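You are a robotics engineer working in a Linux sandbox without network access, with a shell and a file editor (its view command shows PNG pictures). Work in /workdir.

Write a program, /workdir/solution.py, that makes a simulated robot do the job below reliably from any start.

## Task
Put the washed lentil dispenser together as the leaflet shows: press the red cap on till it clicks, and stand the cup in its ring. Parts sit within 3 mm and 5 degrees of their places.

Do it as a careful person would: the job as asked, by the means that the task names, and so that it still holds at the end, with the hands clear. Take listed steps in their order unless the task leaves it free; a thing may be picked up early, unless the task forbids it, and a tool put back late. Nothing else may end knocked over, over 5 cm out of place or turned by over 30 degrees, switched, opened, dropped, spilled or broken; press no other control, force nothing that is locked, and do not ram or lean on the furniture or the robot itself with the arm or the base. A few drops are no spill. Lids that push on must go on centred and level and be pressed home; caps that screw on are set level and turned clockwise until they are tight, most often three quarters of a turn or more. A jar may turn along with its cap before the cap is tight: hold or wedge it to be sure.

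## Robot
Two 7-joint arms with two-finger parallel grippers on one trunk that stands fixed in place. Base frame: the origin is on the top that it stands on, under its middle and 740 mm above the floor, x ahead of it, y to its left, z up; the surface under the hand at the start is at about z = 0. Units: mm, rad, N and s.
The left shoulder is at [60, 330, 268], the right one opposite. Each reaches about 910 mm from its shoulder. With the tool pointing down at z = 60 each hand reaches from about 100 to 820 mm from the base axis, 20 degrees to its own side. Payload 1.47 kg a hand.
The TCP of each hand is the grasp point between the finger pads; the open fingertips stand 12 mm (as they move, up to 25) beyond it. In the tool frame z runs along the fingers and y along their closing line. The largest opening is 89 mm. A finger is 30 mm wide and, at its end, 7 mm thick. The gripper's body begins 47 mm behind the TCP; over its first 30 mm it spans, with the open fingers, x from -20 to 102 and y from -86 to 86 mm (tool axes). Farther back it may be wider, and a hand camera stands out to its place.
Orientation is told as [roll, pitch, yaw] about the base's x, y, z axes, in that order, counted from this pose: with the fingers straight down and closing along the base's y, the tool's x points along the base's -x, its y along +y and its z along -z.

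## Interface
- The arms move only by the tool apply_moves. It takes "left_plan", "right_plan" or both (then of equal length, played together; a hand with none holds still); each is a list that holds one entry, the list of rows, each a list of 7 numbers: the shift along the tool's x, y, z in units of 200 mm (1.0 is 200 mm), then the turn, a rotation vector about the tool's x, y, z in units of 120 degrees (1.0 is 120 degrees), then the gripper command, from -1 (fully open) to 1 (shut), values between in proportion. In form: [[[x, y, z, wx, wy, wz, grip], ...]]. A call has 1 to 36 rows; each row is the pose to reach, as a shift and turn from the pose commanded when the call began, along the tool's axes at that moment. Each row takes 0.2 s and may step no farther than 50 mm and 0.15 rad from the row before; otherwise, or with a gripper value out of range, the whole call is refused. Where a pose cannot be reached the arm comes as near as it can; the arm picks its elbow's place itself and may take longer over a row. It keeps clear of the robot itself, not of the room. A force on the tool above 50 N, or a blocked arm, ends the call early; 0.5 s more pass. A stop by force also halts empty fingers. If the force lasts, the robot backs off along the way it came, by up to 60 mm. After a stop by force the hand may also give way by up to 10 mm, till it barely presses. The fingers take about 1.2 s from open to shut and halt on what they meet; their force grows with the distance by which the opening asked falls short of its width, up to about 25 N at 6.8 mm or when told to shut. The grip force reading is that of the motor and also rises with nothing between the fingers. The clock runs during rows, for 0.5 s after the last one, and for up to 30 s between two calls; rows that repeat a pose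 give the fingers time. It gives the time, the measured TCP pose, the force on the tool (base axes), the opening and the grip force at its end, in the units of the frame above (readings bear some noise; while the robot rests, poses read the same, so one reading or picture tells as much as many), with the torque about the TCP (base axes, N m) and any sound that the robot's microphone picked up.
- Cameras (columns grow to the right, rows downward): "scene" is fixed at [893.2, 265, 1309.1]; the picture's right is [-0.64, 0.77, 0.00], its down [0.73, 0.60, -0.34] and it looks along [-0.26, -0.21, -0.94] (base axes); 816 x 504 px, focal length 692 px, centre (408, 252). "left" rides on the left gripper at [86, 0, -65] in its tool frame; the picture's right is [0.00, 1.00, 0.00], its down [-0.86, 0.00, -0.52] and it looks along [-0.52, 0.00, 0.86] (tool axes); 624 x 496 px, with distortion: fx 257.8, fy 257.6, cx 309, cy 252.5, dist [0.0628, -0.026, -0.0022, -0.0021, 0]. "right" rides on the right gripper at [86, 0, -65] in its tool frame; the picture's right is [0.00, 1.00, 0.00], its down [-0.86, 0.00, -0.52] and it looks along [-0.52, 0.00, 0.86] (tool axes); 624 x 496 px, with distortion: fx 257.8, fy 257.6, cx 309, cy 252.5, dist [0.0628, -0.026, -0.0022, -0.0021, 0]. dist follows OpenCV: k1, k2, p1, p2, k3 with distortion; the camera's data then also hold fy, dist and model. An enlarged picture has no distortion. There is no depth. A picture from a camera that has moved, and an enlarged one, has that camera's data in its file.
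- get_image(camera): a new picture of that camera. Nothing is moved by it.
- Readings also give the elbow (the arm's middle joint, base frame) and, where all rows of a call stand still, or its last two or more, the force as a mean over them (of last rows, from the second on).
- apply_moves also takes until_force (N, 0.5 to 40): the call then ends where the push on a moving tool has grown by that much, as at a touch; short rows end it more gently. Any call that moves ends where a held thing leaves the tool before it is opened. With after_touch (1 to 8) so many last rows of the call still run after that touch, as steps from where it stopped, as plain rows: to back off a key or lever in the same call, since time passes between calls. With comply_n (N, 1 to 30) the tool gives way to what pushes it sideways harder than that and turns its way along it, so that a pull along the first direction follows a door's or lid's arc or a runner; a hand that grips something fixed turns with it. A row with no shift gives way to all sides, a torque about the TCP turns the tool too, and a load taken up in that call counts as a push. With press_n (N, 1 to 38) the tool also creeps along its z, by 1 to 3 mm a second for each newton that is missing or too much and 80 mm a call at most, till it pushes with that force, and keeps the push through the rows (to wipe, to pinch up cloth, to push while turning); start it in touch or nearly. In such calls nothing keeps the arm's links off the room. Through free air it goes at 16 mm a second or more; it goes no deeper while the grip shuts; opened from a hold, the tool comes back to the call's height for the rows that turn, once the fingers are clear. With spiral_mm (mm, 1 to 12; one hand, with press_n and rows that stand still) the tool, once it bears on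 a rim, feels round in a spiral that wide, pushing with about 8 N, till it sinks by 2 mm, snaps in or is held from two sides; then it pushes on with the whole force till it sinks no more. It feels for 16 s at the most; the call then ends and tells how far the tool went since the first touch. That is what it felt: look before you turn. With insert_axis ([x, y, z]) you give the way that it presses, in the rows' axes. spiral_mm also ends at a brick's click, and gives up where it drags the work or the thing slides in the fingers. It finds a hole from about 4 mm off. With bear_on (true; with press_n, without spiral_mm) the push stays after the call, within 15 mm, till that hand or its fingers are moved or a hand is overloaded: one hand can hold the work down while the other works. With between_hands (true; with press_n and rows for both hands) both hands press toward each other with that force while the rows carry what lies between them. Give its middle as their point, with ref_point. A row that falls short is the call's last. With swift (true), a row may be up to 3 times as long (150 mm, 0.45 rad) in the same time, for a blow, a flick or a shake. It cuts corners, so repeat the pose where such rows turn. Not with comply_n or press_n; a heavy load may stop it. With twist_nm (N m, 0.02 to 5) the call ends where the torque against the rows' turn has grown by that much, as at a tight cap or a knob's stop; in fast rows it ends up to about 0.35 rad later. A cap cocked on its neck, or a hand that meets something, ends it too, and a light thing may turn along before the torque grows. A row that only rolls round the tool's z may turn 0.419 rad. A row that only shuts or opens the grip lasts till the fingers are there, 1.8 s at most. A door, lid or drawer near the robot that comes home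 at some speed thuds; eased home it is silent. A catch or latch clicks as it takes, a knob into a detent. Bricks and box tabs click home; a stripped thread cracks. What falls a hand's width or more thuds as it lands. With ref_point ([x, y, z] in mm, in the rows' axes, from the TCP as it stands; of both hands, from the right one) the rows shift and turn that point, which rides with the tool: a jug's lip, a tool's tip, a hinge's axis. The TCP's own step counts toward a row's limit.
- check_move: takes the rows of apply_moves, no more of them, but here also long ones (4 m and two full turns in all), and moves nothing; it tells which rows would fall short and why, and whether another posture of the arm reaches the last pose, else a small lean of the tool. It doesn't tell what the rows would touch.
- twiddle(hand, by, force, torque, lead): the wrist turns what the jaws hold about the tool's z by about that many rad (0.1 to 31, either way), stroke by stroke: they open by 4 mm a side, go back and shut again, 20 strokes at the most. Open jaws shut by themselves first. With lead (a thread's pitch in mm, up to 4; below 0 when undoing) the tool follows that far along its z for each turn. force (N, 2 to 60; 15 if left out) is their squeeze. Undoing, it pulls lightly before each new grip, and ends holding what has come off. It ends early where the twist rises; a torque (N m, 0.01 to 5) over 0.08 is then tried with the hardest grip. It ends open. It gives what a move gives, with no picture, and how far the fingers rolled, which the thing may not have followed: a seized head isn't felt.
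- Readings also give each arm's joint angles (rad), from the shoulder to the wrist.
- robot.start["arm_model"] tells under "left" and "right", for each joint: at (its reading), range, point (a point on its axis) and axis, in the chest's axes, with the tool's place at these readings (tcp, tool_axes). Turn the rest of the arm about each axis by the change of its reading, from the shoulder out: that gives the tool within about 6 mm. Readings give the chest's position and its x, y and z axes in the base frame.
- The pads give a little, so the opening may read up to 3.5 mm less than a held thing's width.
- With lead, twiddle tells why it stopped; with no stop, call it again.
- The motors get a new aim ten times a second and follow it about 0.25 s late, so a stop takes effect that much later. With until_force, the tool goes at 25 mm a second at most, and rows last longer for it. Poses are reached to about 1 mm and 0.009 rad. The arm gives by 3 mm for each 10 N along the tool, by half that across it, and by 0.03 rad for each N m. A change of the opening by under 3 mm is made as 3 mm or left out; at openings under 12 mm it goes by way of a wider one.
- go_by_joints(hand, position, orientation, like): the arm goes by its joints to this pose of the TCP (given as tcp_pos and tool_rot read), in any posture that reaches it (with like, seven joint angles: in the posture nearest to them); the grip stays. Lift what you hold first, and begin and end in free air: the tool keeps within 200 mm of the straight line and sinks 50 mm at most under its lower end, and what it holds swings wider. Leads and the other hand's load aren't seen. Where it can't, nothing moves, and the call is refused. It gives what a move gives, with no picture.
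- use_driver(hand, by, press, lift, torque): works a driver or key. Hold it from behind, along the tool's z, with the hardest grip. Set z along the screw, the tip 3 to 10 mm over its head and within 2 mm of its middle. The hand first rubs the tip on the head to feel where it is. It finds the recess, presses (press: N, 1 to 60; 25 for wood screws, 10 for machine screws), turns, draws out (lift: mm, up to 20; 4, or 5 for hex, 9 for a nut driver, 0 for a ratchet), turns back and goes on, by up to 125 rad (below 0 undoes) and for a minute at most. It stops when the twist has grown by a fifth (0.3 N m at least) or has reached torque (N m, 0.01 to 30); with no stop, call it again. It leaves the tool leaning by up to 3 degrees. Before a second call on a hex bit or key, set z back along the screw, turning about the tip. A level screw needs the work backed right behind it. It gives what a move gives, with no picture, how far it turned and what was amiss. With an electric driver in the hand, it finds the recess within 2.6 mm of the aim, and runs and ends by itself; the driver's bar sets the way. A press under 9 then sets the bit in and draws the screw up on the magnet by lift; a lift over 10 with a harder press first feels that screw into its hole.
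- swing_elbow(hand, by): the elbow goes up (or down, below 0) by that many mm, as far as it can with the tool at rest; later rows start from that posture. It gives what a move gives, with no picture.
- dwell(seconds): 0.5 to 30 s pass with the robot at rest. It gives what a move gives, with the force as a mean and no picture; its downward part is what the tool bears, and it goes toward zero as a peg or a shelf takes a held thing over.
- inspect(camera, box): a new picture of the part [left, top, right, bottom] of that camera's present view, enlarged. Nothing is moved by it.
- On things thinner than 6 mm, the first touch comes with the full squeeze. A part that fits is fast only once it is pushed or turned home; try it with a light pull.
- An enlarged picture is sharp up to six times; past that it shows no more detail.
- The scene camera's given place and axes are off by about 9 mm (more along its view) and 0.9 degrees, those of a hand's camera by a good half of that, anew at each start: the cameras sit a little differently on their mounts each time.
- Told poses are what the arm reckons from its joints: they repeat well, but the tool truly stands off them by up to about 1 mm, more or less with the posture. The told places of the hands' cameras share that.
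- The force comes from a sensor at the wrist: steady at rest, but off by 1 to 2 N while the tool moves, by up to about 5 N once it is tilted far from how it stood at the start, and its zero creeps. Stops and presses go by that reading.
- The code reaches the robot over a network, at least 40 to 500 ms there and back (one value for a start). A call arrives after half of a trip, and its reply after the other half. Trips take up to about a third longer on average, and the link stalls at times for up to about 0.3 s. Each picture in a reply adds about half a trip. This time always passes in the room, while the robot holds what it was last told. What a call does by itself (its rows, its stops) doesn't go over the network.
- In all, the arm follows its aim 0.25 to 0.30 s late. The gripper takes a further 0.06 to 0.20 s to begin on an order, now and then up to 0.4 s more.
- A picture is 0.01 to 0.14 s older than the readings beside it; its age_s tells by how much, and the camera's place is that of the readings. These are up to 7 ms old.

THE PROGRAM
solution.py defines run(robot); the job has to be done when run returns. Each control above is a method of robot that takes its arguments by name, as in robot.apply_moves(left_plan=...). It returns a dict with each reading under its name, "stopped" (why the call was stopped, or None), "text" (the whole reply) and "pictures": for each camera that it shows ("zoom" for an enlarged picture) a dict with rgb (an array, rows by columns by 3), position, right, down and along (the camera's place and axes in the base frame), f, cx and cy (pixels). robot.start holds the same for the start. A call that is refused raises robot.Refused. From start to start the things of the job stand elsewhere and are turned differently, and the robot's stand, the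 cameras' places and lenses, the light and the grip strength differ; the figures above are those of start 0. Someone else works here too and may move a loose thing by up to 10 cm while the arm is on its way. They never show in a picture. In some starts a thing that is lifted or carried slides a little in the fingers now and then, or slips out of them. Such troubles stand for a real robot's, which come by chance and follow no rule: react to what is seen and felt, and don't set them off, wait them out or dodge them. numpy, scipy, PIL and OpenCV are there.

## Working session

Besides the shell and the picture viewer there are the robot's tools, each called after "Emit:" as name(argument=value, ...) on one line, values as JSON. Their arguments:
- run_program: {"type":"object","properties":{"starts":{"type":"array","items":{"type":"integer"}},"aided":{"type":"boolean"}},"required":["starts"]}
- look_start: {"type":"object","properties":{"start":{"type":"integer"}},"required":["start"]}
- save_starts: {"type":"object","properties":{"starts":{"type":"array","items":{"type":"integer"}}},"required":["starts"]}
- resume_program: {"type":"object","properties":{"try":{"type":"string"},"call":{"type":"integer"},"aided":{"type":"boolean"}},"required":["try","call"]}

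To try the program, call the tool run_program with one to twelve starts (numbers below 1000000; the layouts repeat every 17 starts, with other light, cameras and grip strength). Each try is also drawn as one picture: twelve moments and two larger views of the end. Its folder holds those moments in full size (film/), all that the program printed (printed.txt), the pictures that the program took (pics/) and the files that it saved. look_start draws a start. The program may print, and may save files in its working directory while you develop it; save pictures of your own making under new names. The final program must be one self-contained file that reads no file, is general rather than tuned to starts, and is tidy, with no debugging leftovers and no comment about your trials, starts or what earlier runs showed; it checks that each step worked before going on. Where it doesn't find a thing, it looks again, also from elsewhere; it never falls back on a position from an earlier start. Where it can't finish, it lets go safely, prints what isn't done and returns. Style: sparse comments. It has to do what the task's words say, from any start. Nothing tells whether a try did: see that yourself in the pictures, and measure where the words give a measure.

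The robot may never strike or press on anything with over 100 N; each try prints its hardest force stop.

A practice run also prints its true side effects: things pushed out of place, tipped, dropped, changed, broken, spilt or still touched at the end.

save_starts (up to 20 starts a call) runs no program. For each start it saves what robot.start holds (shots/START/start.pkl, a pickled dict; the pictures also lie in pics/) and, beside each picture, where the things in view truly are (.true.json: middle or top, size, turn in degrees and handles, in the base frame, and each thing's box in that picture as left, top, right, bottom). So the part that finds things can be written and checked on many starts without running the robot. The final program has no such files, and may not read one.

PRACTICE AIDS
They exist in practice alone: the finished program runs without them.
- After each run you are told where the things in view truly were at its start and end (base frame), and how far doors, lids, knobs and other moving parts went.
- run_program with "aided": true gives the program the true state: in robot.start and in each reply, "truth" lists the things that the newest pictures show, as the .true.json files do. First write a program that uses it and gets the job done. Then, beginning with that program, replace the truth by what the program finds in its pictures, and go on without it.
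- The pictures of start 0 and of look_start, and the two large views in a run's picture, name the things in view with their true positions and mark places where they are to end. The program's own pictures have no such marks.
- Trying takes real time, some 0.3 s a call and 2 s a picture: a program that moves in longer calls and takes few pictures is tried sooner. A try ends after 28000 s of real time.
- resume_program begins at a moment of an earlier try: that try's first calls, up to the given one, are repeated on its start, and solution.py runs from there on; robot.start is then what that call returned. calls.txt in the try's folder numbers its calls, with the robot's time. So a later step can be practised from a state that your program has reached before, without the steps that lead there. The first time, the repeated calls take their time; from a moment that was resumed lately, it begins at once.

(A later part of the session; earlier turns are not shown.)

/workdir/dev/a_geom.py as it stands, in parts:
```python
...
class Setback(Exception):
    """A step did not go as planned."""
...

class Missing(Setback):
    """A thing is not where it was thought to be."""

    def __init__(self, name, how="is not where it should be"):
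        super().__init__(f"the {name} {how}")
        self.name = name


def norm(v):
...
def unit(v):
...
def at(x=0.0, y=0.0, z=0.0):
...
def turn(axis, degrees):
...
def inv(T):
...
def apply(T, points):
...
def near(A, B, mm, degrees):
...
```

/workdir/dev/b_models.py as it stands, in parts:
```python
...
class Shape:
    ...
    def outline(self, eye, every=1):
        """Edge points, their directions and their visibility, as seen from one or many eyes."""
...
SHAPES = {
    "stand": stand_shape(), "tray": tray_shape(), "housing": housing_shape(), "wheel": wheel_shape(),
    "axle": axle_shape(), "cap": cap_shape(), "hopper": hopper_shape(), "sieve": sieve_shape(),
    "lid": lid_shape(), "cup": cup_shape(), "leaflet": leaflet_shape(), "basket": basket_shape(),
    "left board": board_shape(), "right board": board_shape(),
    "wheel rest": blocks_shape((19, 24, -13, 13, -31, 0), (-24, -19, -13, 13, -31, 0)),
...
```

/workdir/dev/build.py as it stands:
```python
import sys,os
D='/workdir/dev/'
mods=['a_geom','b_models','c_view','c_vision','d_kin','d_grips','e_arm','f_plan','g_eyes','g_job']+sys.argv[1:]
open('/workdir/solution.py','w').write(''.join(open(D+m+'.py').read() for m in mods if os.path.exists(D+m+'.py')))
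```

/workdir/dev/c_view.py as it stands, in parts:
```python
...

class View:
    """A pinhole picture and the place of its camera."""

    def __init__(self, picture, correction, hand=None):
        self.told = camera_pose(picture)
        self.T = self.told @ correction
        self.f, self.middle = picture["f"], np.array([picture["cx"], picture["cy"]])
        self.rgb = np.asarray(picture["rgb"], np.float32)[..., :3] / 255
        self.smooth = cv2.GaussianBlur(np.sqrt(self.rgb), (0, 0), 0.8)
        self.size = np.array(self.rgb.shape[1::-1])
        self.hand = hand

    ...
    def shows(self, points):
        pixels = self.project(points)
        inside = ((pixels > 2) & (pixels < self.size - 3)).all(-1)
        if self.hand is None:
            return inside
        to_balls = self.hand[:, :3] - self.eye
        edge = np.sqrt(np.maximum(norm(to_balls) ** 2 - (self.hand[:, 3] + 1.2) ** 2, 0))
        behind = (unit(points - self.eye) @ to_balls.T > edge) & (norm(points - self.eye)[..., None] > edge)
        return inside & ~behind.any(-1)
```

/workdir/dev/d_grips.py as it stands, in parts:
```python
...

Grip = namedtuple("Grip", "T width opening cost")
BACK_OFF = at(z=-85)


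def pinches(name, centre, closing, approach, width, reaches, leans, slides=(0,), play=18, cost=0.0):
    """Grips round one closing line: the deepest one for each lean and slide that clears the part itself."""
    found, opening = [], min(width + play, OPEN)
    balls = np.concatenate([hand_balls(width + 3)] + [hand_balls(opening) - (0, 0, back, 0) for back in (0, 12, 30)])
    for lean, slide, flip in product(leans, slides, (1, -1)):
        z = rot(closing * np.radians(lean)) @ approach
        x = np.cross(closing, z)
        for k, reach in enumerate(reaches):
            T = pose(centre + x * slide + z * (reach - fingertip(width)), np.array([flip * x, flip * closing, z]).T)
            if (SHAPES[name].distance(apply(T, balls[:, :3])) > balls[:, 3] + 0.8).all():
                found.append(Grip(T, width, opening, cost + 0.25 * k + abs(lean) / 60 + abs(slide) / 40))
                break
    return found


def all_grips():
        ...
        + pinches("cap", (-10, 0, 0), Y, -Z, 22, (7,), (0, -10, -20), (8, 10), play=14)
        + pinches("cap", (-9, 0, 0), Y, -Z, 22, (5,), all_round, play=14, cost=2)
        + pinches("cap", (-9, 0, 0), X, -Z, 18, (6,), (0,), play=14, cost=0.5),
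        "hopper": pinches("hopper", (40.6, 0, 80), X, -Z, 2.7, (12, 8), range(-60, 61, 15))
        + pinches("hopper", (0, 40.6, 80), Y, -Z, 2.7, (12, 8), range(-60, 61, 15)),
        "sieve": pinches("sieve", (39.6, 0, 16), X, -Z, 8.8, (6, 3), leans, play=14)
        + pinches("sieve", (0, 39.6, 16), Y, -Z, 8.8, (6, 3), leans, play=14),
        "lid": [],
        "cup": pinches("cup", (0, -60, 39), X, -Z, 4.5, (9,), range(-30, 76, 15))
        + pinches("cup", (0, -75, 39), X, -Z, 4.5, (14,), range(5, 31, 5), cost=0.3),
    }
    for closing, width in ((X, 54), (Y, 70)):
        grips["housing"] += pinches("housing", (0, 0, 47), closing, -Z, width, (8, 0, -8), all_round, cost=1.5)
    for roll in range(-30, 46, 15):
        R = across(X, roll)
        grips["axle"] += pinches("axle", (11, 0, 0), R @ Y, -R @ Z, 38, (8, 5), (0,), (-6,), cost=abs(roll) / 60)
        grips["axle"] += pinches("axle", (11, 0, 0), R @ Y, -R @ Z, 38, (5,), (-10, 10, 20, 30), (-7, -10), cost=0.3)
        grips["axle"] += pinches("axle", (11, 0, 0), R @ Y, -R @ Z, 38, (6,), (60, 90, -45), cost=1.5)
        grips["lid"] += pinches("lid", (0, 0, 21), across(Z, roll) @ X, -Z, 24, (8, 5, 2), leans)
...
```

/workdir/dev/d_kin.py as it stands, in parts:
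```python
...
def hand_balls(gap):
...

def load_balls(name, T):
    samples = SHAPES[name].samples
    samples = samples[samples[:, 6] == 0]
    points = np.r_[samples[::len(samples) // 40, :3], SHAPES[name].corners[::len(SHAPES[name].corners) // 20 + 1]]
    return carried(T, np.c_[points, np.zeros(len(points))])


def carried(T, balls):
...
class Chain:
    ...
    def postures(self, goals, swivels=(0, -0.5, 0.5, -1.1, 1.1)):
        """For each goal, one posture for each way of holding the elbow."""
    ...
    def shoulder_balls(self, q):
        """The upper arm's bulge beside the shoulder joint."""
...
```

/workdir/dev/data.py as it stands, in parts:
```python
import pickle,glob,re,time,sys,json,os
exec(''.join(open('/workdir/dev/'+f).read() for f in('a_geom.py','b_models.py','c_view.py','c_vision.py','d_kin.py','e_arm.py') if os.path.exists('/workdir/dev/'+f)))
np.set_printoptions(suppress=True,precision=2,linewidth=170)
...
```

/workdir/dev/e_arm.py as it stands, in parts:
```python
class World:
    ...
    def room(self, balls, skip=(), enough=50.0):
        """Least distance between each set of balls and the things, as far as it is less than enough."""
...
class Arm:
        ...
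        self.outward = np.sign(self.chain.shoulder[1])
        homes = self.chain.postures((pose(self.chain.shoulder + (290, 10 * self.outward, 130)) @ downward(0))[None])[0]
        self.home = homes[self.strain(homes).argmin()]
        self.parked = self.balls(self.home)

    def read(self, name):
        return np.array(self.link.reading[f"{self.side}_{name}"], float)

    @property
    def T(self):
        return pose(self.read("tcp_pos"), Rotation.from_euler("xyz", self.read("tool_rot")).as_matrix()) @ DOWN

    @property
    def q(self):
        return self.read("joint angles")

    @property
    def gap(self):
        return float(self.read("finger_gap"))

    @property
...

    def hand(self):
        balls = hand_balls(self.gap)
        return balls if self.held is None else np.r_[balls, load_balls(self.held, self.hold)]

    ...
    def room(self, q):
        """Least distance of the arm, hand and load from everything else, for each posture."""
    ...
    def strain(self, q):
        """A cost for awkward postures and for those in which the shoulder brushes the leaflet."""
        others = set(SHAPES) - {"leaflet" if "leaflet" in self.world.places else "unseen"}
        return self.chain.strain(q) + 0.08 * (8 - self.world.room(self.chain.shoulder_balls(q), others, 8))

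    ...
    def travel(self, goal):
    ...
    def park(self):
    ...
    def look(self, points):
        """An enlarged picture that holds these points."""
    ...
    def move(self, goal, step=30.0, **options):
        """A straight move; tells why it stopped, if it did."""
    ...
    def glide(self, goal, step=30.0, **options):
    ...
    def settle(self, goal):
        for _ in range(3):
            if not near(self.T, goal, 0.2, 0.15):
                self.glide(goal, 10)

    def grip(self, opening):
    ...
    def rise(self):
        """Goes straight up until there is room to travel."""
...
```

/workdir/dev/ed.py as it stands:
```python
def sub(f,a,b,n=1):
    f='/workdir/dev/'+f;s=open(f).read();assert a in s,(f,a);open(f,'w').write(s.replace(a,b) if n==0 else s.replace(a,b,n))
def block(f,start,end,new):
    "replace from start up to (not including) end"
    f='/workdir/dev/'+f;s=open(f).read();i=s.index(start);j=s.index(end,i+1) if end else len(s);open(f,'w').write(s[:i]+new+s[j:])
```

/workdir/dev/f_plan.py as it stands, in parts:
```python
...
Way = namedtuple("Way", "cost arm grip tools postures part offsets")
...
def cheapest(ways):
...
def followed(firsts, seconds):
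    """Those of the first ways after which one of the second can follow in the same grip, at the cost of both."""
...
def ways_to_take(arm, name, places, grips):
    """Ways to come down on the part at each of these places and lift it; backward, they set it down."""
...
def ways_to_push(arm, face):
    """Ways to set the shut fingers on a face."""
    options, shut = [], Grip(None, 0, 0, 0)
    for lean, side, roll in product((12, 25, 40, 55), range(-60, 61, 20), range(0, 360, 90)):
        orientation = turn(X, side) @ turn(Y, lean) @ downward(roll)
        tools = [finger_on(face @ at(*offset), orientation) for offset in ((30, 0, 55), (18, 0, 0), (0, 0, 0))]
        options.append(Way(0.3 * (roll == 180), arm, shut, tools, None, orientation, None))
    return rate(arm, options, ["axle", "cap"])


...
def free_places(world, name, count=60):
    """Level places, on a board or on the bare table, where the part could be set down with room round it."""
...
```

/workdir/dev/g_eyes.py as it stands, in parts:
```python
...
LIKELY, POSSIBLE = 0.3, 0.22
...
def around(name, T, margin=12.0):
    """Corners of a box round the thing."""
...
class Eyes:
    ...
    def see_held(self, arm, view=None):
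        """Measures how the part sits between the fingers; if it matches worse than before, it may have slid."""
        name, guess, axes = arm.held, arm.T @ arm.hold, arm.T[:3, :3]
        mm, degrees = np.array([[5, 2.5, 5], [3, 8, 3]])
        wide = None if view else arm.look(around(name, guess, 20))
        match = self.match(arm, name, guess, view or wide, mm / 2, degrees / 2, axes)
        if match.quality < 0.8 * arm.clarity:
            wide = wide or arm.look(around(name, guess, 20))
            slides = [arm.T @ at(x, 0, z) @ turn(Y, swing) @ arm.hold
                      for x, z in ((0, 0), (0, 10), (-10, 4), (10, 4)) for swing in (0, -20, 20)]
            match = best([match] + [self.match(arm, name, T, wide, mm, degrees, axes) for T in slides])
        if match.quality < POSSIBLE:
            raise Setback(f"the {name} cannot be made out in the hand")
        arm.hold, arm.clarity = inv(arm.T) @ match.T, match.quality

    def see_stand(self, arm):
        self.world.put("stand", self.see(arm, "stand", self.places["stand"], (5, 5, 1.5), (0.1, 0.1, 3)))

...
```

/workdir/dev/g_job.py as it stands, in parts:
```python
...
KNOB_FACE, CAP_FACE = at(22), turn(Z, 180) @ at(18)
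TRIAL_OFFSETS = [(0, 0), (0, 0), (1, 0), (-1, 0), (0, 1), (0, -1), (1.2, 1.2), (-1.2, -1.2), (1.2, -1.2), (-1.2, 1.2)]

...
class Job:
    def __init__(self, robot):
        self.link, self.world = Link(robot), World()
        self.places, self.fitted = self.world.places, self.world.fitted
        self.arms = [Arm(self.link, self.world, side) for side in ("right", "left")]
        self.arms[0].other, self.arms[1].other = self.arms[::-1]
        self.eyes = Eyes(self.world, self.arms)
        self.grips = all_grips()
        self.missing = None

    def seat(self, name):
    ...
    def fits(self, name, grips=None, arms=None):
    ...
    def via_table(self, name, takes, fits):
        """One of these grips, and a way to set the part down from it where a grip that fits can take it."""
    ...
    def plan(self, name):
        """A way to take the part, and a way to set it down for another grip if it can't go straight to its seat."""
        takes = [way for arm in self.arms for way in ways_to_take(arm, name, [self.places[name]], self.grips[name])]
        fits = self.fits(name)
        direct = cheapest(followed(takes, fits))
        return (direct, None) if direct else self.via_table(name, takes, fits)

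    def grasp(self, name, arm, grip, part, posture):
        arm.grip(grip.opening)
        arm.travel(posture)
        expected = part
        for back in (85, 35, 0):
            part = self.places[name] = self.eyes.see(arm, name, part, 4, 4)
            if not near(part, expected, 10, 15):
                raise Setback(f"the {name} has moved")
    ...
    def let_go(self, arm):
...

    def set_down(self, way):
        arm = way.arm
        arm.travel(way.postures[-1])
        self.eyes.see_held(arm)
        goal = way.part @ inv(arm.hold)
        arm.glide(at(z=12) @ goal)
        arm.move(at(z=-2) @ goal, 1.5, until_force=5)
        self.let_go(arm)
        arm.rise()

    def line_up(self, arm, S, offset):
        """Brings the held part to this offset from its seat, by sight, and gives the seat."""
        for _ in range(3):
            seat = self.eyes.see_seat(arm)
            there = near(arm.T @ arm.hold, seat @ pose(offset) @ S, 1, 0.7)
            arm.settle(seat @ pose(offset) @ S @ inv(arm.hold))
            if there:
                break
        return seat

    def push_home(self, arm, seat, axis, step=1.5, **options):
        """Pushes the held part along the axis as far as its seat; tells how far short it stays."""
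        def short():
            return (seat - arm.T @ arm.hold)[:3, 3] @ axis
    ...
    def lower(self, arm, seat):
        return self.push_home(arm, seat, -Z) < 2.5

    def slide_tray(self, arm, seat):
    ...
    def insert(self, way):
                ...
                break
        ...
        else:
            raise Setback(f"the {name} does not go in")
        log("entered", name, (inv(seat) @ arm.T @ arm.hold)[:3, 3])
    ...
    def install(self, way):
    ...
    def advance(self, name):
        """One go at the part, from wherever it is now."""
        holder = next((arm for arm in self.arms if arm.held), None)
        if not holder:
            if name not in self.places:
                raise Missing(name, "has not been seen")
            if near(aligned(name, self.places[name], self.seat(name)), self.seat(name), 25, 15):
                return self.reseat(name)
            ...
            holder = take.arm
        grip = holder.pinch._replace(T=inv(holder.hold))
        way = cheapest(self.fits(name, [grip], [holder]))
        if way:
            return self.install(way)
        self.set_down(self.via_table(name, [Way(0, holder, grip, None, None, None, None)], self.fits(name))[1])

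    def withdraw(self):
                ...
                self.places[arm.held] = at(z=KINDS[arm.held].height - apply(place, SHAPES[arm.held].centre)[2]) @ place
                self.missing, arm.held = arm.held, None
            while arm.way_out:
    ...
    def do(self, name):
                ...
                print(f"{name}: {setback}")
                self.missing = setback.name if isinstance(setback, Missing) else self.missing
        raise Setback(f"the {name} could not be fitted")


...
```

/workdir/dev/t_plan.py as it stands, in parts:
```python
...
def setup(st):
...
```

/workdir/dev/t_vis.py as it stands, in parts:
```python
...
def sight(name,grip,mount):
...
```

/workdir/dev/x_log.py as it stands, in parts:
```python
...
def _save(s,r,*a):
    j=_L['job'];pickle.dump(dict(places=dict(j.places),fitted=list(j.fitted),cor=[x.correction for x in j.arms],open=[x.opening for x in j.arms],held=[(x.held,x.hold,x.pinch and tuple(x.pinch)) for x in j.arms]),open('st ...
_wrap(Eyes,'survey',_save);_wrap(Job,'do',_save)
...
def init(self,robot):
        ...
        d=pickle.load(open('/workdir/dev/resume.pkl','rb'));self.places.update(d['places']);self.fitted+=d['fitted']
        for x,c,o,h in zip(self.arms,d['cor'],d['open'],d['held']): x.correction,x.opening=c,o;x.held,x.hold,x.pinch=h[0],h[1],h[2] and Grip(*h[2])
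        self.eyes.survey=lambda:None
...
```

```bash
cd /workdir/dev; python - <<'E'
from ed import *
sub('c_view.py','''        if self.hand is None:
            return inside
        to_balls = self.hand[:, :3] - self.eye
        edge = np.sqrt(np.maximum(norm(to_balls) ** 2 - (self.hand[:, 3] + 1.2) ** 2, 0))
        behind = (unit(points - self.eye) @ to_balls.T > edge) & (norm(points - self.eye)[..., None] > edge)
        return inside & ~behind.any(-1)
''','''        return inside & ~behind(self.hand, points, self.eye)
''')
sub('c_view.py','''class View:''','''def behind(balls, points, eye):
    """Which of the points the balls hide from the eye."""
    to_balls = balls[:, :3] - eye
    edge = np.sqrt(np.maximum(norm(to_balls) ** 2 - (balls[:, 3] + 1.2) ** 2, 0))
    return ((unit(points - eye) @ to_balls.T > edge) & (norm(points - eye)[..., None] > edge)).any(-1)


class View:''')
sub('c_view.py','correction, hand=None)','correction, hand)')
sub('d_kin.py','''def load_balls''','''def jaw_balls(gap):
    """What the hand's camera sees of the hand."""
    balls = hand_balls(gap)
    return balls[balls[:, 2] > -60]


def load_balls''')
sub('e_arm.py','''        balls = hand_balls(self.gap)
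        return View(reply["pictures"]["zoom"], self.correction, carried(self.T, balls[balls[:, 2] > -60]))''','''        return View(reply["pictures"]["zoom"], self.correction, carried(self.T, jaw_balls(self.gap)))''')
sub('e_arm.py','0.08 * (8 - self.world.room(self.chain.shoulder_balls(q), others, 8))','0.16 * (10 - self.world.room(self.chain.shoulder_balls(q), others, 10))')
sub('d_grips.py','''Grip = namedtuple("Grip", "T width opening cost")
BACK_OFF = at(z=-85)

''','''Grip = namedtuple("Grip", "T width opening cost blind")
BACK_OFF = at(z=-85)
CAMERA = (86, 0, -65)


def share_in_sight(name, T, width):
    eye = apply(T, CAMERA)
    points, _, visible = SHAPES[name].outline(eye)
    return (visible & ~behind(carried(T, jaw_balls(width)), points, eye)).mean()

''')
sub('d_grips.py','''                found.append(Grip(T, width, opening, cost + 0.25 * k + abs(lean) / 60 + abs(slide) / 40))
''','''                blind = share_in_sight(name, T, width) < 0.16
                found.append(Grip(T, width, opening, cost + 0.25 * k + abs(lean) / 60 + abs(slide) / 40 + 3 * blind, blind))
''')
sub('d_grips.py','''        "cup": pinches("cup", (0, -60, 39), X, -Z, 4.5, (9,), range(-30, 76, 15))
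        + pinches("cup", (0, -75, 39), X, -Z, 4.5, (14,), range(5, 31, 5), cost=0.3),''','''        "cup": pinches("cup", (0, -60, 39), X, -Z, 4.5, (9,), range(-30, 76, 15))
        + pinches("cup", (0, -68, 41), X, -Z, 4.5, (5,), range(15, 36, 5), cost=0.3)
        + pinches("cup", (0, -75, 39), X, -Z, 4.5, (14,), range(10, 21, 5), cost=0.3),''')
sub('f_plan.py','Grip(None, 0, 0, 0)','Grip(None, 0, 0, 0, False)')
block('g_eyes.py','        name, guess, axes = arm.held','    def see_stand','''        if arm.pinch.blind:
            return
        name, guess, axes = arm.held, arm.T @ arm.hold, arm.T[:3, :3]
        mm, degrees = np.array([[5, 2.5, 5], [3, 8, 3]])
        wide = None if view else arm.look(around(name, guess, 20))
        match = self.match(arm, name, guess, view or wide, mm / 2, degrees / 2, axes)
        if match.quality < 0.8 * arm.clarity:
            wide = wide or arm.look(around(name, guess, 20))
            slides = [arm.T @ at(x, 0, z) @ turn(Y, swing) @ arm.hold
                      for x, z in ((0, 0), (0, 10), (-10, 4), (10, 4)) for swing in (0, -20, 20)]
            slid = max((self.match(arm, name, T, wide, mm, degrees, axes) for T in slides),
                       key=lambda one: one.quality * min(one.seen, 0.2))
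            if slid.quality > 1.15 * match.quality and slid.seen > 0.12:
                match = slid
        if match.quality < POSSIBLE:
            raise Fumbled(f"the {name} cannot be made out in the hand")
        arm.hold, arm.clarity = inv(arm.T) @ match.T, match.quality

''')
sub('a_geom.py','''class Missing(Setback):''','''class Fumbled(Setback):
    """The part in the hand has to be set down and taken anew."""


class Missing(Setback):''')
E
python build.py; OMP_NUM_THREADS=1 python - <<'E'
from t_vis import *
G=all_grips();f,w,arms,tr=setup(10);m=arms[0].mount
for g in G['cup']:
    if g.width<5 and g.opening>15: print(g.T[:3,3].round(0),'lean %.0f camy %.0f'%(np.degrees(np.arctan2(g.T[1,2],-g.T[2,2])),g.T[1,0]),'%.2f'%sight('cup',g,m),g.blind,'%.1f'%g.cost)
print({n:sum(g.blind for g in gs) for n,gs in G.items()})
E
```

```text
[  0. -52.  53.] lean -30 camy 1 0.61 False 0.5
[  0. -52.  53.] lean -30 camy -1 0.08 True 3.5
[  0. -56.  54.] lean -15 camy 1 0.60 False 0.2
[  0. -56.  54.] lean -15 camy -1 0.09 True 3.2
[  0. -60.  55.] lean 0 camy 1 0.57 False 0.0
[  0. -60.  55.] lean 0 camy -1 0.10 True 3.0
[  0. -64.  54.] lean 15 camy 1 0.43 False 0.2
[  0. -64.  54.] lean 15 camy -1 0.15 True 3.2
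[  0. -68.  53.] lean 30 camy 1 0.63 False 0.5
[  0. -68.  53.] lean 30 camy -1 0.27 False 0.5
[  0. -71.  50.] lean 45 camy 1 0.67 False 0.8
[  0. -71.  50.] lean 45 camy -1 0.26 False 0.8
[  0. -74.  47.] lean 60 camy 1 0.68 False 1.0
[  0. -74.  47.] lean 60 camy -1 0.33 False 1.0
[  0. -75.  43.] lean 75 camy 0 0.64 False 1.2
[  0. -75.  43.] lean 75 camy -0 0.49 False 1.2
[  0. -73.  60.] lean 15 camy 1 0.46 False 0.6
[  0. -73.  60.] lean 15 camy -1 0.11 True 3.5
[  0. -75.  59.] lean 20 camy 1 0.48 False 0.6
[  0. -75.  59.] lean 20 camy -1 0.12 True 3.6
[  0. -76.  59.] lean 25 camy 1 0.64 False 0.7
[  0. -76.  59.] lean 25 camy -1 0.18 False 0.7
[  0. -78.  58.] lean 30 camy 1 0.65 False 0.8
[  0. -78.  58.] lean 30 camy -1 0.20 False 0.8
[  0. -79.  57.] lean 35 camy 1 0.67 False 0.9
[  0. -79.  57.] lean 35 camy -1 0.21 False 0.9
[  0. -77.  49.] lean 10 camy 1 0.48 False 0.5
[  0. -77.  49.] lean 10 camy -1 0.02 True 3.5
[  0. -78.  49.] lean 15 camy 1 0.49 False 0.6
[  0. -78.  49.] lean 15 camy -1 0.02 True 3.5
[  0. -79.  49.] lean 20 camy 1 0.53 False 0.6
[  0. -79.  49.] lean 20 camy -1 0.06 True 3.6
{'tray': np.int64(1), 'housing': np.int64(0), 'wheel': np.int64(0), 'axle': np.int64(0), 'cap': np.int64(0), 'hopper': np.int64(0), 'sieve': np.int64(0), 'lid': np.int64(0), 'cup': np.int64(9)}
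```

```bash
cd /workdir/dev; python - <<'E'
from ed import *
sub('g_job.py','TRIAL_OFFSETS = [(0, 0), (0, 0), (1, 0), (-1, 0), (0, 1), (0, -1), (1.2, 1.2), (-1.2, -1.2), (1.2, -1.2), (-1.2, 1.2)]','TRIAL_OFFSETS = [(0, 0), (0, 0), (1.2, 0), (-1.2, 0), (0, 1.2), (0, -1.2)]')
block('g_job.py','    def set_down','    def line_up','''    def set_down(self, way):
        arm, name = way.arm, way.arm.held
        arm.other.park()
        arm.travel(way.postures[-1])
        if not self.fumbled:
            self.eyes.see_held(arm)
        goal = way.part @ inv(arm.hold)
        arm.glide(at(z=70 if self.fumbled else 30) @ goal)
        arm.move(at(z=-2) @ goal, 3, until_force=4)
        if self.fumbled or not near(arm.T, goal, 4, 2):
            self.missing, self.fumbled = name, False
        self.let_go(arm)
        arm.rise()

    def put_away(self, arm):
        """Sets the held part down wherever there is room."""
        for _ in range(10):
            way = cheapest(ways_to_take(arm, arm.held, free_places(self.world, arm.held, 12), [arm.grip_now]))
            if way:
                return self.set_down(way)
        raise Setback(f"there is no room to set the {arm.held} down")

''')
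sub('e_arm.py','''    def hand(self):''','''    @property
    def grip_now(self):
        return self.pinch._replace(T=inv(self.hold))

    def hand(self):''')
sub('e_arm.py','''            if not near(self.T, goal, 0.2, 0.15):
                self.glide(goal, 10)
''','''            if not near(self.T, goal, 3, 2):
                self.glide(goal, 5, until_force=7)
            elif not near(self.T, goal, 0.3, 0.2):
                self.glide(goal)
''')
sub('g_job.py','''        return self.push_home(arm, seat, -Z) < 2.5
''','''        """A part that can't be seen in the hand is also let go a little short, to be looked at and put right."""
        return self.push_home(arm, seat, -Z, 2.5, until_force=4) < (7 if arm.pinch.blind else 2.5)
''')
sub('g_job.py','raise Setback(f"the {name} does not go in")','raise Fumbled(f"the {name} does not go in")')
sub('g_job.py','''        direct = cheapest(followed(takes, fits))
        return (direct, None) if direct else self.via_table(name, takes, fits)
''','''        direct = cheapest(followed(takes, fits))
        if direct and direct.cost < cheapest(takes).cost + cheapest(fits).cost + 2.5:
            return direct, None
        try:
            return self.via_table(name, takes, fits)
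        except Missing:
            if direct:
                return direct, None
            raise
''')
sub('g_job.py','''        holder = next((arm for arm in self.arms if arm.held), None)
        if not holder:
''','''        holder = next((arm for arm in self.arms if arm.held), None)
        if holder and self.fumbled:
            return self.put_away(holder)
        if not holder:
''')
sub('g_job.py','''        grip = holder.pinch._replace(T=inv(holder.hold))
        way = cheapest(self.fits(name, [grip], [holder]))
        if way:
            return self.install(way)
        self.set_down(self.via_table(name, [Way(0, holder, grip, None, None, None, None)], self.fits(name))[1])
''','''        way = cheapest(self.fits(name, [holder.grip_now], [holder]))
        return self.install(way) if way else self.put_away(holder)
''')
sub('g_job.py','''                self.missing = setback.name if isinstance(setback, Missing) else self.missing
''','''                self.missing = setback.name if isinstance(setback, Missing) else self.missing
                self.fumbled |= isinstance(setback, Fumbled)
''')
sub('g_job.py','        self.missing = None\n','        self.missing, self.fumbled = None, False\n')
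sub('g_job.py','self.missing, arm.held = arm.held, None','self.missing, self.fumbled, arm.held = arm.held, False, None')
sub('x_log.py',"held=[(x.held,x.hold,x.pinch and tuple(x.pinch)) for x in j.arms]","held=[(x.held,x.hold,x.held and tuple(x.pinch)) for x in j.arms]")
sub('x_log.py',"h[2] and Grip(*h[2])","h[0] and Grip(*h[2])")
E
python build.py x_log; cp ../runs/034_start10/state0057.pkl resume.pkl; sed -n '509,513p' ../runs/034_start10/calls.txt
```

```text
509 738.5 s dwell
510 738.7 s inspect
511 739.1 s inspect
512 747.3 s apply_moves
513 749.1 s go_by_joints
```

Emit:
run_program(starts=[18,19,20], aided=true)

```text
start 18: the program ran to its end; ended at 1136 s after 984 calls; force stops 0; side effects: disp lid is still touched; picture: runs/035_start18/film.png
truly, at the start (base frame, mm): dispenser stand middle [453.0, 51.0, 52.0], turned -31.0 degrees; drip tray middle [607.0, -340.0, 20.0], turned 40.0 degrees; wheel housing middle [455.0, 240.0, 49.0], turned 90.0 degrees; paddle wheel middle [456.0, 340.0, 39.0], turned 0.0 degrees; knob axle middle [540.0, 318.0, 28.0], turned 93.0 degrees; lentil hopper middle [388.0, -339.0, 55.0], turned 18.0 degrees; stone sieve middle [631.0, -114.0, 20.0], turned 101.0 degrees; hopper lid middle [647.0, 83.0, 15.0], turned -140.0 degrees; portion cup middle [491.0, 500.0, 25.0], turned -15.0 degrees; axle cap middle [584.0, 231.0, 20.0], turned -179.0 degrees; hopper board middle [504.0, -231.0, 5.0], turned 97.0 degrees; wheel board middle [525.0, 320.0, 20.0], turned 90.0 degrees; dispenser leaflet middle [209.0, 18.0, 133.0], turned 85.0 degrees
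truly, at the end (base frame, mm): dispenser stand middle [453.0, 51.0, 52.0], turned -31.0 degrees; drip tray middle [448.0, 43.0, 25.0], turned -31.0 degrees; wheel housing middle [454.0, 53.0, 129.0], turned -32.0 degrees; paddle wheel middle [454.0, 53.0, 137.0], turned -122.0 degrees; knob axle middle [459.0, 50.0, 137.0], turned -123.0 degrees; lentil hopper middle [379.0, -46.0, 56.0], turned 132.0 degrees; stone sieve middle [326.0, -101.0, 42.0], turned 133.0 degrees; hopper lid middle [454.0, 56.0, 321.0], turned 59.0 degrees; portion cup middle [491.0, 500.0, 25.0], turned -15.0 degrees; axle cap middle [423.0, 73.0, 136.0], turned -122.0 degrees; dispenser leaflet middle [209.0, 18.0, 133.0], turned 85.0 degrees; teal t-shirt middle [287.0, -554.0, 40.0], its own corners (two of the hem, then the upper outer ends) [[226.0, -580.0, 5.0], [277.0, -533.0, 5.0], [394.0, -566.0, 5.0], [311.0, -594.0, 5.0]], the middle of its top edge [303.0, -573.0, 83.0], 17% lying open; clothes basket middle [305.0, -542.0, 45.0], turned 90.0 degrees; hopper board middle [504.0, -231.0, 5.0], turned 97.0 degrees; wheel board middle [523.0, 320.0, 20.0], turned 90.0 degrees
tray: the tray does not go in
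tray: the right arm was stopped: stopped (right hand): the held thing left the tool; the commanded pose is now the measured one
tray: the left hand fell short: None
tray: the stand is not where it should be
housing: the left hand fell short: stopped in row 6 (left hand): the held thing left the tool; the commanded pose is now the measured one
lid: the stand is not where it should be
lid: the stand is not where it should be
lid: the stand is not where it should be
lid: the stand is not where it should be
lid: the stand is not where it should be
lid: the stand is not where it should be
lid: the stand is not where it should be
lid: the stand is not where it should be
lid: the stand is not where it should be
lid: the stand is not where it should be
<run_path>.Setback: the lid could not be fitted
calls 984 clock 1136.3 cpu 97

start 19: the program ran to its end; ended at 2108 s after 1627 calls; force stops 0; side effects: none; picture: runs/035_start19/film.png
truly, at the start (base frame, mm): dispenser stand middle [451.0, -66.0, 52.0], turned 48.0 degrees; drip tray middle [657.0, -510.0, 19.0], turned 161.0 degrees; wheel housing middle [448.0, 142.0, 49.0], turned 90.0 degrees; paddle wheel middle [449.0, 242.0, 39.0], turned 0.0 degrees; knob axle middle [533.0, 219.0, 28.0], turned 92.0 degrees; lentil hopper middle [353.0, -447.0, 53.0], turned -134.0 degrees; stone sieve middle [385.0, -313.0, 20.0], turned 101.0 degrees; hopper lid middle [642.0, -28.0, 15.0], turned 96.0 degrees; portion cup middle [651.0, 209.0, 34.0], turned 133.0 degrees; axle cap middle [577.0, 133.0, 20.0], turned -179.0 degrees; wheel board middle [518.0, 222.0, 20.0], turned 90.0 degrees; dispenser leaflet middle [165.0, -40.0, 133.0], turned 92.0 degrees; hopper board middle [513.0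, -378.0, 5.0], turned 90.0 degrees
truly, at the end (base frame, mm): dispenser stand middle [451.0, -66.0, 52.0], turned 48.0 degrees; drip tray middle [657.0, -510.0, 19.0], turned 161.0 degrees; wheel housing middle [448.0, 142.0, 49.0], turned 90.0 degrees; paddle wheel middle [449.0, 242.0, 39.0], turned 0.0 degrees; knob axle middle [533.0, 219.0, 28.0], turned 92.0 degrees; lentil hopper middle [353.0, -447.0, 53.0], turned -134.0 degrees; stone sieve middle [385.0, -313.0, 20.0], turned 101.0 degrees; hopper lid middle [642.0, -28.0, 15.0], turned 96.0 degrees; portion cup middle [651.0, 209.0, 34.0], turned 133.0 degrees; axle cap middle [577.0, 133.0, 20.0], turned -179.0 degrees; wheel board middle [518.0, 222.0, 20.0], turned 90.0 degrees; dispenser leaflet middle [196.0, -52.0, 133.0], turned 101.0 degrees; hopper board middle [513.0, -378.0, 5.0], turned 90.0 degrees
tray: the tray lies so that no grip takes it to its seat
tray: the tray lies so that no grip takes it to its seat
tray: the tray lies so that no grip takes it to its seat
tray: the tray lies so that no grip takes it to its seat
tray: the tray lies so that no grip takes it to its seat
tray: the tray lies so that no grip takes it to its seat
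tray: the tray lies so that no grip takes it to its seat
tray: the tray lies so that no grip takes it to its seat
tray: the tray lies so that no grip takes it to its seat
tray: the tray lies so that no grip takes it to its seat
<run_path>.Setback: the tray could not be fitted
calls 1627 clock 2107.8 cpu 268

start 20: the program ran to its end; ended at 477 s after 380 calls; force stops 1, the hardest at 50 N; side effects: lentil kit leaflet is still touched; picture: runs/035_start20/film.png
truly, at the start (base frame, mm): dispenser stand middle [515.0, -96.0, 52.0], turned -180.0 degrees; drip tray middle [607.0, -402.0, 20.0], turned -43.0 degrees; wheel housing middle [456.0, 132.0, 49.0], turned 88.0 degrees; paddle wheel middle [460.0, 231.0, 39.0], turned -2.0 degrees; knob axle middle [544.0, 206.0, 28.0], turned 90.0 degrees; lentil hopper middle [421.0, -444.0, 55.0], turned 167.0 degrees; stone sieve middle [402.0, -280.0, 20.0], turned -157.0 degrees; hopper lid middle [673.0, -218.0, 24.0], turned -102.0 degrees; portion cup middle [479.0, 386.0, 17.0], turned -167.0 degrees; axle cap middle [585.0, 118.0, 20.0], turned 178.0 degrees; dispenser leaflet middle [195.0, -35.0, 133.0], turned 87.0 degrees; wheel board middle [529.0, 209.0, 20.0], turned 88.0 degrees; hopper board middle [539.0, -356.0, 5.0], turned 92.0 degrees
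truly, at the end (base frame, mm): dispenser stand middle [515.0, -96.0, 52.0], turned -180.0 degrees; drip tray middle [515.0, -87.0, 25.0], turned -179.0 degrees; wheel housing middle [456.0, 132.0, 49.0], turned 88.0 degrees; paddle wheel middle [460.0, 231.0, 39.0], turned -2.0 degrees; knob axle middle [544.0, 206.0, 28.0], turned 90.0 degrees; lentil hopper middle [421.0, -444.0, 55.0], turned 167.0 degrees; stone sieve middle [402.0, -280.0, 20.0], turned -157.0 degrees; hopper lid middle [673.0, -218.0, 24.0], turned -102.0 degrees; portion cup middle [479.0, 386.0, 17.0], turned -167.0 degrees; axle cap middle [585.0, 118.0, 20.0], turned 178.0 degrees; dispenser leaflet middle [200.0, -16.0, 133.0], turned 88.0 degrees; hopper board middle [539.0, -356.0, 5.0], turned 92.0 degrees
tray: the tray is not where it should be
housing: the housing is not where it should be
housing: the fingers met something on their way to the housing
housing: the housing has moved
housing: the fingers met something on their way to the housing
housing: the fingers met something on their way to the housing
housing: the fingers met something on their way to the housing
housing: the fingers met something on their way to the housing
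housing: the fingers met something on their way to the housing
housing: the right hand fell short: stopped in row 3 (right hand): the force on the tool passed its limit at 50 N (the readings are from after the stop); the commanded pose is now the measured one
housing: the fingers met something on their way to the housing
<run_path>.Setback: the housing could not be fitted
calls 380 clock 476.4 cpu 59
```

```bash
cd /workdir; for r in 18 19 20; do echo $r pics $(ls runs/035_start$r/pics | wc -l); done; W=150 dev/lg 035_start18 0 400 | grep -v "move.*{}" | grep -E "PRINT|PLAN|STATE|calib|blocked|entered|confirm|STOP|HEARD|slides" | head -70
```

```text
18 pics 556
19 pics 1108
20 pics 206
41 calib 0.61 0.4 0.2 | 0.60 0.5 0.1 | 0.63 0.6 0.1 | 0.65 0.1 0.1 |
41 calibrated left -2,4.5,-6|0.1,-0.3,-0.4 err -0.6,-0.6,-0.1 y -30.8/-31 t 0.0/0
57 calib 0.70 0.3 0.2 | 0.71 0.4 0.1 | 0.68 0.4 0.2 | 0.66 0.1 0.1 |
57 calibrated right -1.7,-4.9,0.5|0.2,0.8,0.2 err -0.4,0.6,-0.2 y -30.9/-31 t 0.2/0
60 STATE [] ()
60 PLAN tray right cost 1.3 grip [  0.  -53.7  35.8] z [ 0.   0.2 -1. ] lean 10 DOWN None
82 slides 0.44 0.27 0.42 0.40 0.24 0.45 0.46 0.30 0.40 0.36 0.25 0.41 -> err 0.4,0.2,0.9 y 40.7/40 t 0.2/0
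109 blocked tray [-1.4 -4.3  1.2]
128 blocked tray [-0.9 -4.1  1.5]
147 blocked tray [   0.5 -105.8   -0.2]
161 blocked tray [-1.4 -3.9  0.6]
180 blocked tray [   0.  -107.3   -0.3]
197 blocked tray [-0.3 -4.2  1.6]
198 PRINT tray: the tray does not go in
217 PLAN tray right cost 1.3 grip [  0.  -53.7  35.8] z [ 0.   0.2 -1. ] lean 10 DOWN None
234 slides 0.39 0.28 0.36 0.28 0.25 0.39 0.36 0.24 0.43 0.42 0.22 0.26 -> err 0,1.3,0.7 y 138.8/139 t 0.1/0
236   HEARD : thud stopped (right hand): the held thing left the tool; t
236   STOP go_by_joints stopped (right hand): the held thing left the tool; the commanded pose is now the measured one
236 PRINT tray: the right arm was stopped: stopped (right hand): the held thing left the tool; the commanded pose is now the measured one
243 PLAN tray left cost 0.9 grip [  0.  -57.2  36.1] z [ 0.  0. -1.] lean 3 DOWN None
266 slides 0.33 0.32 0.27 0.37 0.26 0.22 0.35 0.29 0.25 0.37 0.33 0.21 -> err -0.3,-0.1,-0.1 y 37.1/38 t 3.7/3
293 entered tray [ 0.9 -2.2  0.4]
295 PRINT tray: the left hand fell short: None
318 slides 0.38 0.18 0.22 0.28 0.28 0.23 0.39 0.17 0.30 0.27 0.28 0.15 -> err 0.4,0.2,0.4 y -30.8/-31 t 0.5/0
318 PRINT tray: the stand is not where it should be
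369 entered tray [ 1.3 -1.9  0.1]
376 confirm tray -0.1,0.7,-0.7|1.4,0.3,0.2
376 STATE ['tray'] ('tray',)
376 PLAN housing left cost 0.7 grip [ 0.   0.  77.9] z [ 0.  0. -1.] lean 0 DOWN None
395   HEARD : thud stopped in row 6 (left hand): the held thing left the
395   STOP apply_moves stopped in row 6 (left hand): the held thing left the tool; the commanded pose is now the measured one
395 PRINT housing: the left hand fell short: stopped in row 6 (left hand): the held thing left the tool; the commanded pose is now the measured one
```

View /workdir/runs/035_start18/film.png

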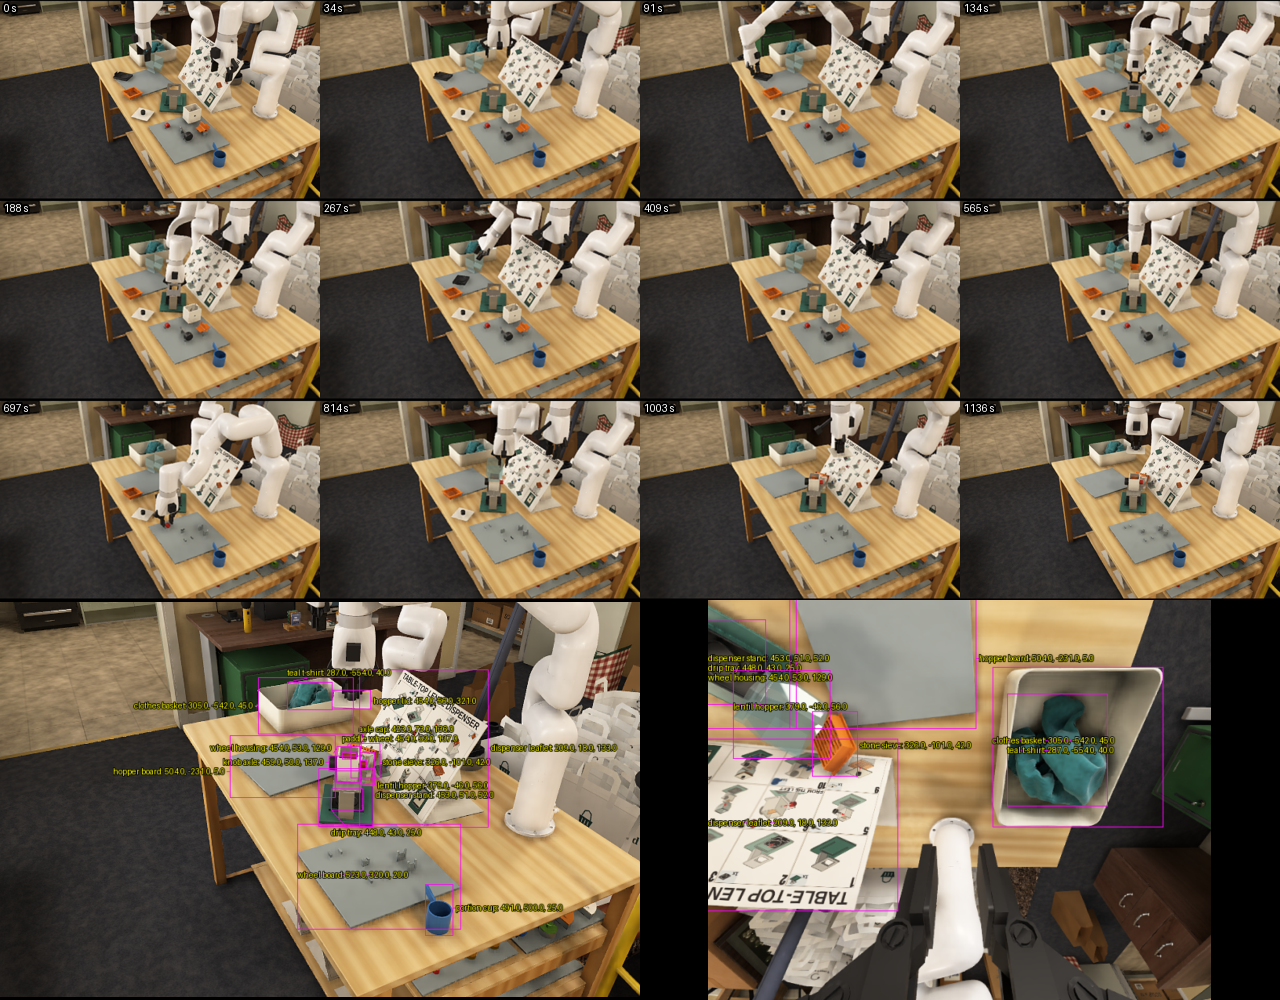

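```bash
cd /workdir; W=135 dev/lg 035_start18 84 147 | grep -v "move.*{}" | sed -n '1,18p;30,42p'; echo ...; W=135 dev/lg 035_start18 280 320 | grep -v "move.*{}" | tail -16; echo; W=150 dev/lg 035_start18 396 800 | grep -E "PRINT|PLAN|STATE|blocked|entered|confirm|STOP|HEARD" | head -50
```

```text
86 see tray held q 0.46 seen 0.22 d 0.1,-0.5,-0.2|-0.3,-0.3,-0.2 err -0.8,0.6,1.4 y -30.8/-31 t 0.3/0
87 see stand  q 0.52 seen 0.12 d 1.7,2.5,-0.7|0,0,0 err 1.3,3.2,-0.8 y -30.9/-31 t 0.1/0
90 see tray held q 0.46 seen 0.23 d 0.3,0,-0.1|0,-0.1,0.1 err -0.1,0.8,1 y -31.2/-32 t 0.4/0
90 see stand  q 0.58 seen 0.11 d 0,-0.4,0.2|0,0,-0.2 err 1.3,2.7,-0.6 y -31.1/-31 t 0.1/0
93 see tray held q 0.47 seen 0.22 d -0.1,0.4,-0.5|0.1,0.7,0.8 err -1,0.4,0.9 y -29.9/-31 t 1.0/1
93 see stand  q 0.54 seen 0.12 d 1,0.4,0.3|0,0,0.7 err 2.2,3.5,-0.6 y -30.2/-31 t 0.2/0
98 see tray held q 0.46 seen 0.22 d -0.6,0.2,0.1|0,0.3,0 err -1.5,0.7,0.9 y -30.4/-32 t 0.4/1
98 see stand  q 0.50 seen 0.12 d 0,0.5,0.4|0,0,0.1 err 1.2,3.6,-0.5 y -30.8/-31 t 0.2/0
103 see tray held q 0.48 seen 0.23 d 0,-0.4,0|-0.1,-0.1,0.4 err -1.1,0.4,1 y -30.6/-32 t 0.3/1
103 see stand  q 0.52 seen 0.12 d 0.6,0.1,0.2|0,0,0.7 err 1.9,3.2,-0.6 y -30.2/-31 t 0.2/0
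107   move right 4 {'until_force': 5} -> 367.2,-94.2,53.4 F 0,-0.4,-0.3 gap 31.9 
108   move right 28 {'until_force': 8, 'comply_n': 3} -> 420.9,-1.8,52.5 F -0.2,-1.1,0 gap 31.9 stopped in row 28 (right hand): the for
109   move right 2 {'until_force': 8, 'comply_n': 3} -> 420.8,-1.7,52.3 F -1,-1.6,0.2 gap 31.9 stopped in row 2 (right hand): the force
109 blocked tray [-1.4 -4.3  1.2]
112 see tray held q 0.47 seen 0.23 d -0.3,0.6,0.7|0.7,-0.5,0.1 err -0.9,0.9,0.9 y -30.1/-32 t 0.5/1
112 see stand  q 0.50 seen 0.12 d 0.1,0.8,0.2|0,0,0 err 1.3,3.9,-0.6 y -30.9/-31 t 0.2/0
117 see tray held q 0.46 seen 0.22 d 0,-0.2,0.3|0,0.1,0.2 err -1.1,1.2,1 y -30.8/-32 t 0.4/0
117 see stand  q 0.51 seen 0.11 d 0.3,0.5,0.4|0,0,0 err 1.6,3.6,-0.4 y -30.8/-31 t 0.2/0
141 see stand  q 0.50 seen 0.12 d 0.2,-0.6,0.4|0,0,0.3 err 1.5,2.6,-0.4 y -30.6/-31 t 0.1/0
145   move right 4 {'until_force': 5} -> 368.3,-93.1,53.1 F 0.2,-0.7,0 gap 31.9 
146   move right 28 {'until_force': 8, 'comply_n': 3} -> 369.5,-90.1,51.5 F 0.1,-0.7,-0.1 gap 31.9 stopped in row 4 (right hand): the f
147   move right 27 {'until_force': 8, 'comply_n': 3} -> 369.3,-89.3,50.6 F 0,-1.2,0.1 gap 31.9 stopped in row 3 (right hand): the forc
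147 blocked tray [   0.5 -105.8   -0.2]
...
286 see stand  q 0.28 seen 0.16 d 1.7,2.2,0.8|0,0,0 err 1.6,3.9,-0.2 y -30.9/-31 t 0.2/0
290   move left 3 {'until_force': 5} -> 362.8,-98.3,56.5 F -0.1,0,-0.6 gap 31.9 
291   move left 28 {'until_force': 8, 'comply_n': 3} -> 418.5,-5.8,57 F -1.2,-5.4,-0.7 gap 31.9 
292   move left 1 {'until_force': 8, 'comply_n': 3} -> 419,-5.2,58 F -2.8,-8.5,-0.2 gap 31.9 
293   move left 3 {'until_force': 4} -> 418.4,-5.7,54.1 F -4,-8,1.9 gap 31.9 
293 entered tray [ 0.9 -2.2  0.4]
295 PRINT tray: the left hand fell short: None
301 see tray  q 0.57 seen 0.43 d -2.4,-1.4,0.4|1.6,-0.9,0.8 err -0.8,0.6,0.9 y -30.9/-31 t 1.6/0
304 see tray  q 0.51 seen 0.59 d 0.3,-0.1,-0.3|-0.2,0.3,0 err -0.5,0.5,0.6 y -30.9/-31 t 1.3/0
307 see tray  q 0.45 seen 0.46 d -0.2,-0.3,0.2|-0.9,0.8,0 err -0.5,0.4,0.8 y -30.9/-31 t 0.1/0
311   move left 12 {'until_force': 6} -> 418.3,-5.4,50.7 F -0.1,0.2,-0.4 gap 49.9 
313 see tray  q 0.42 seen 0.41 d 0.2,0.3,0.1|-0.2,0,0 err -0.4,0.7,0.9 y -30.9/-31 t 0.1/0
317 see tray held q 0.36 seen 0.24 d 0.7,0.4,-0.2|-0.1,-0.3,0 err 0.4,0.2,0.4 y -30.8/-31 t 0.5/0
318 slides 0.38 0.18 0.22 0.28 0.28 0.23 0.39 0.17 0.30 0.27 0.28 0.15 -> err 0.4,0.2,0.4 y -30.8/-31 t 0.5/0
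318 see stand  q 0.22 seen 0.16 d -0.1,-0.5,0.1|0,0,0 err -0.2,1.2,-0.9 y -31.0/-31 t 0.2/0
318 PRINT tray: the stand is not where it should be

403 PLAN housing left cost 0.7 grip [ 0.   0.  77.9] z [ 0.  0. -1.] lean 0 DOWN None
443 entered housing [ 0.3 -0.1 -0.5]
449 confirm housing 0.6,-0.1,-1|-0.2,-0.2,-0.4
449 STATE ['tray', 'housing'] ('housing',)
449 PLAN wheel left cost 0.7 grip [ 0.   0.  36.5] z [ 0.  0. -1.] lean 7 DOWN None
485 entered wheel [ 0.3 -0.2  2.4]
491 confirm wheel -0.5,-0.4,-0.4|1.2,0.6,0.1
491 STATE ['tray', 'housing', 'wheel'] ('wheel',)
491 PLAN axle left cost 1.9 grip [24.2 -4.4 16.5] z [-0.2  0.3 -1. ] lean 10 DOWN None
539 entered axle [0.6 0.2 0.4]
546 confirm axle 0.2,-0.3,-0.1|0.1,-0.6,-0.5
546 STATE ['tray', 'housing', 'wheel', 'axle'] ('axle',)
546 PLAN cap left cost 4.4 grip [-17.5   0.   22.7] z [ 0.  0. -1.] lean 1 DOWN None
607   HEARD : snap
610 entered cap [-1.5  0.3  0.3]
620 confirm cap -0.9,0.2,-0.1|-0.3,0.5,-0.3
626 STATE ['tray', 'housing', 'wheel', 'axle', 'cap'] ('cap',)
626 PLAN hopper right cost 0.7 grip [40.6  0.  92.5] z [ 0.  0. -1.] lean 0 DOWN None
665 entered hopper [-0.2  0.1  0.7]
671 confirm hopper -0.3,0.9,0.6|0.3,-0.2,-0.3
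671 STATE ['tray', 'housing', 'wheel', 'axle', 'cap', 'hopper'] ('hopper',)
671 PLAN sieve right cost 1.1 grip [39.6  0.  34.8] z [ 0.  0. -1.] lean 0 DOWN None
708 entered sieve [ 0.7 -0.1 -0.4]
714 confirm sieve 0.4,0.3,-0.5|-0.1,-0.1,-0.1
714 STATE ['tray', 'housing', 'wheel', 'axle', 'cap', 'hopper', 'sieve'] ('sieve',)
714 PLAN lid left cost 0.9 grip [ 0.   2.9 37.7] z [ 0.  -0.2 -1. ] lean 10 DOWN None
740   HEARD : thud
746 PRINT lid: the stand is not where it should be
773 PRINT lid: the stand is not where it should be
```

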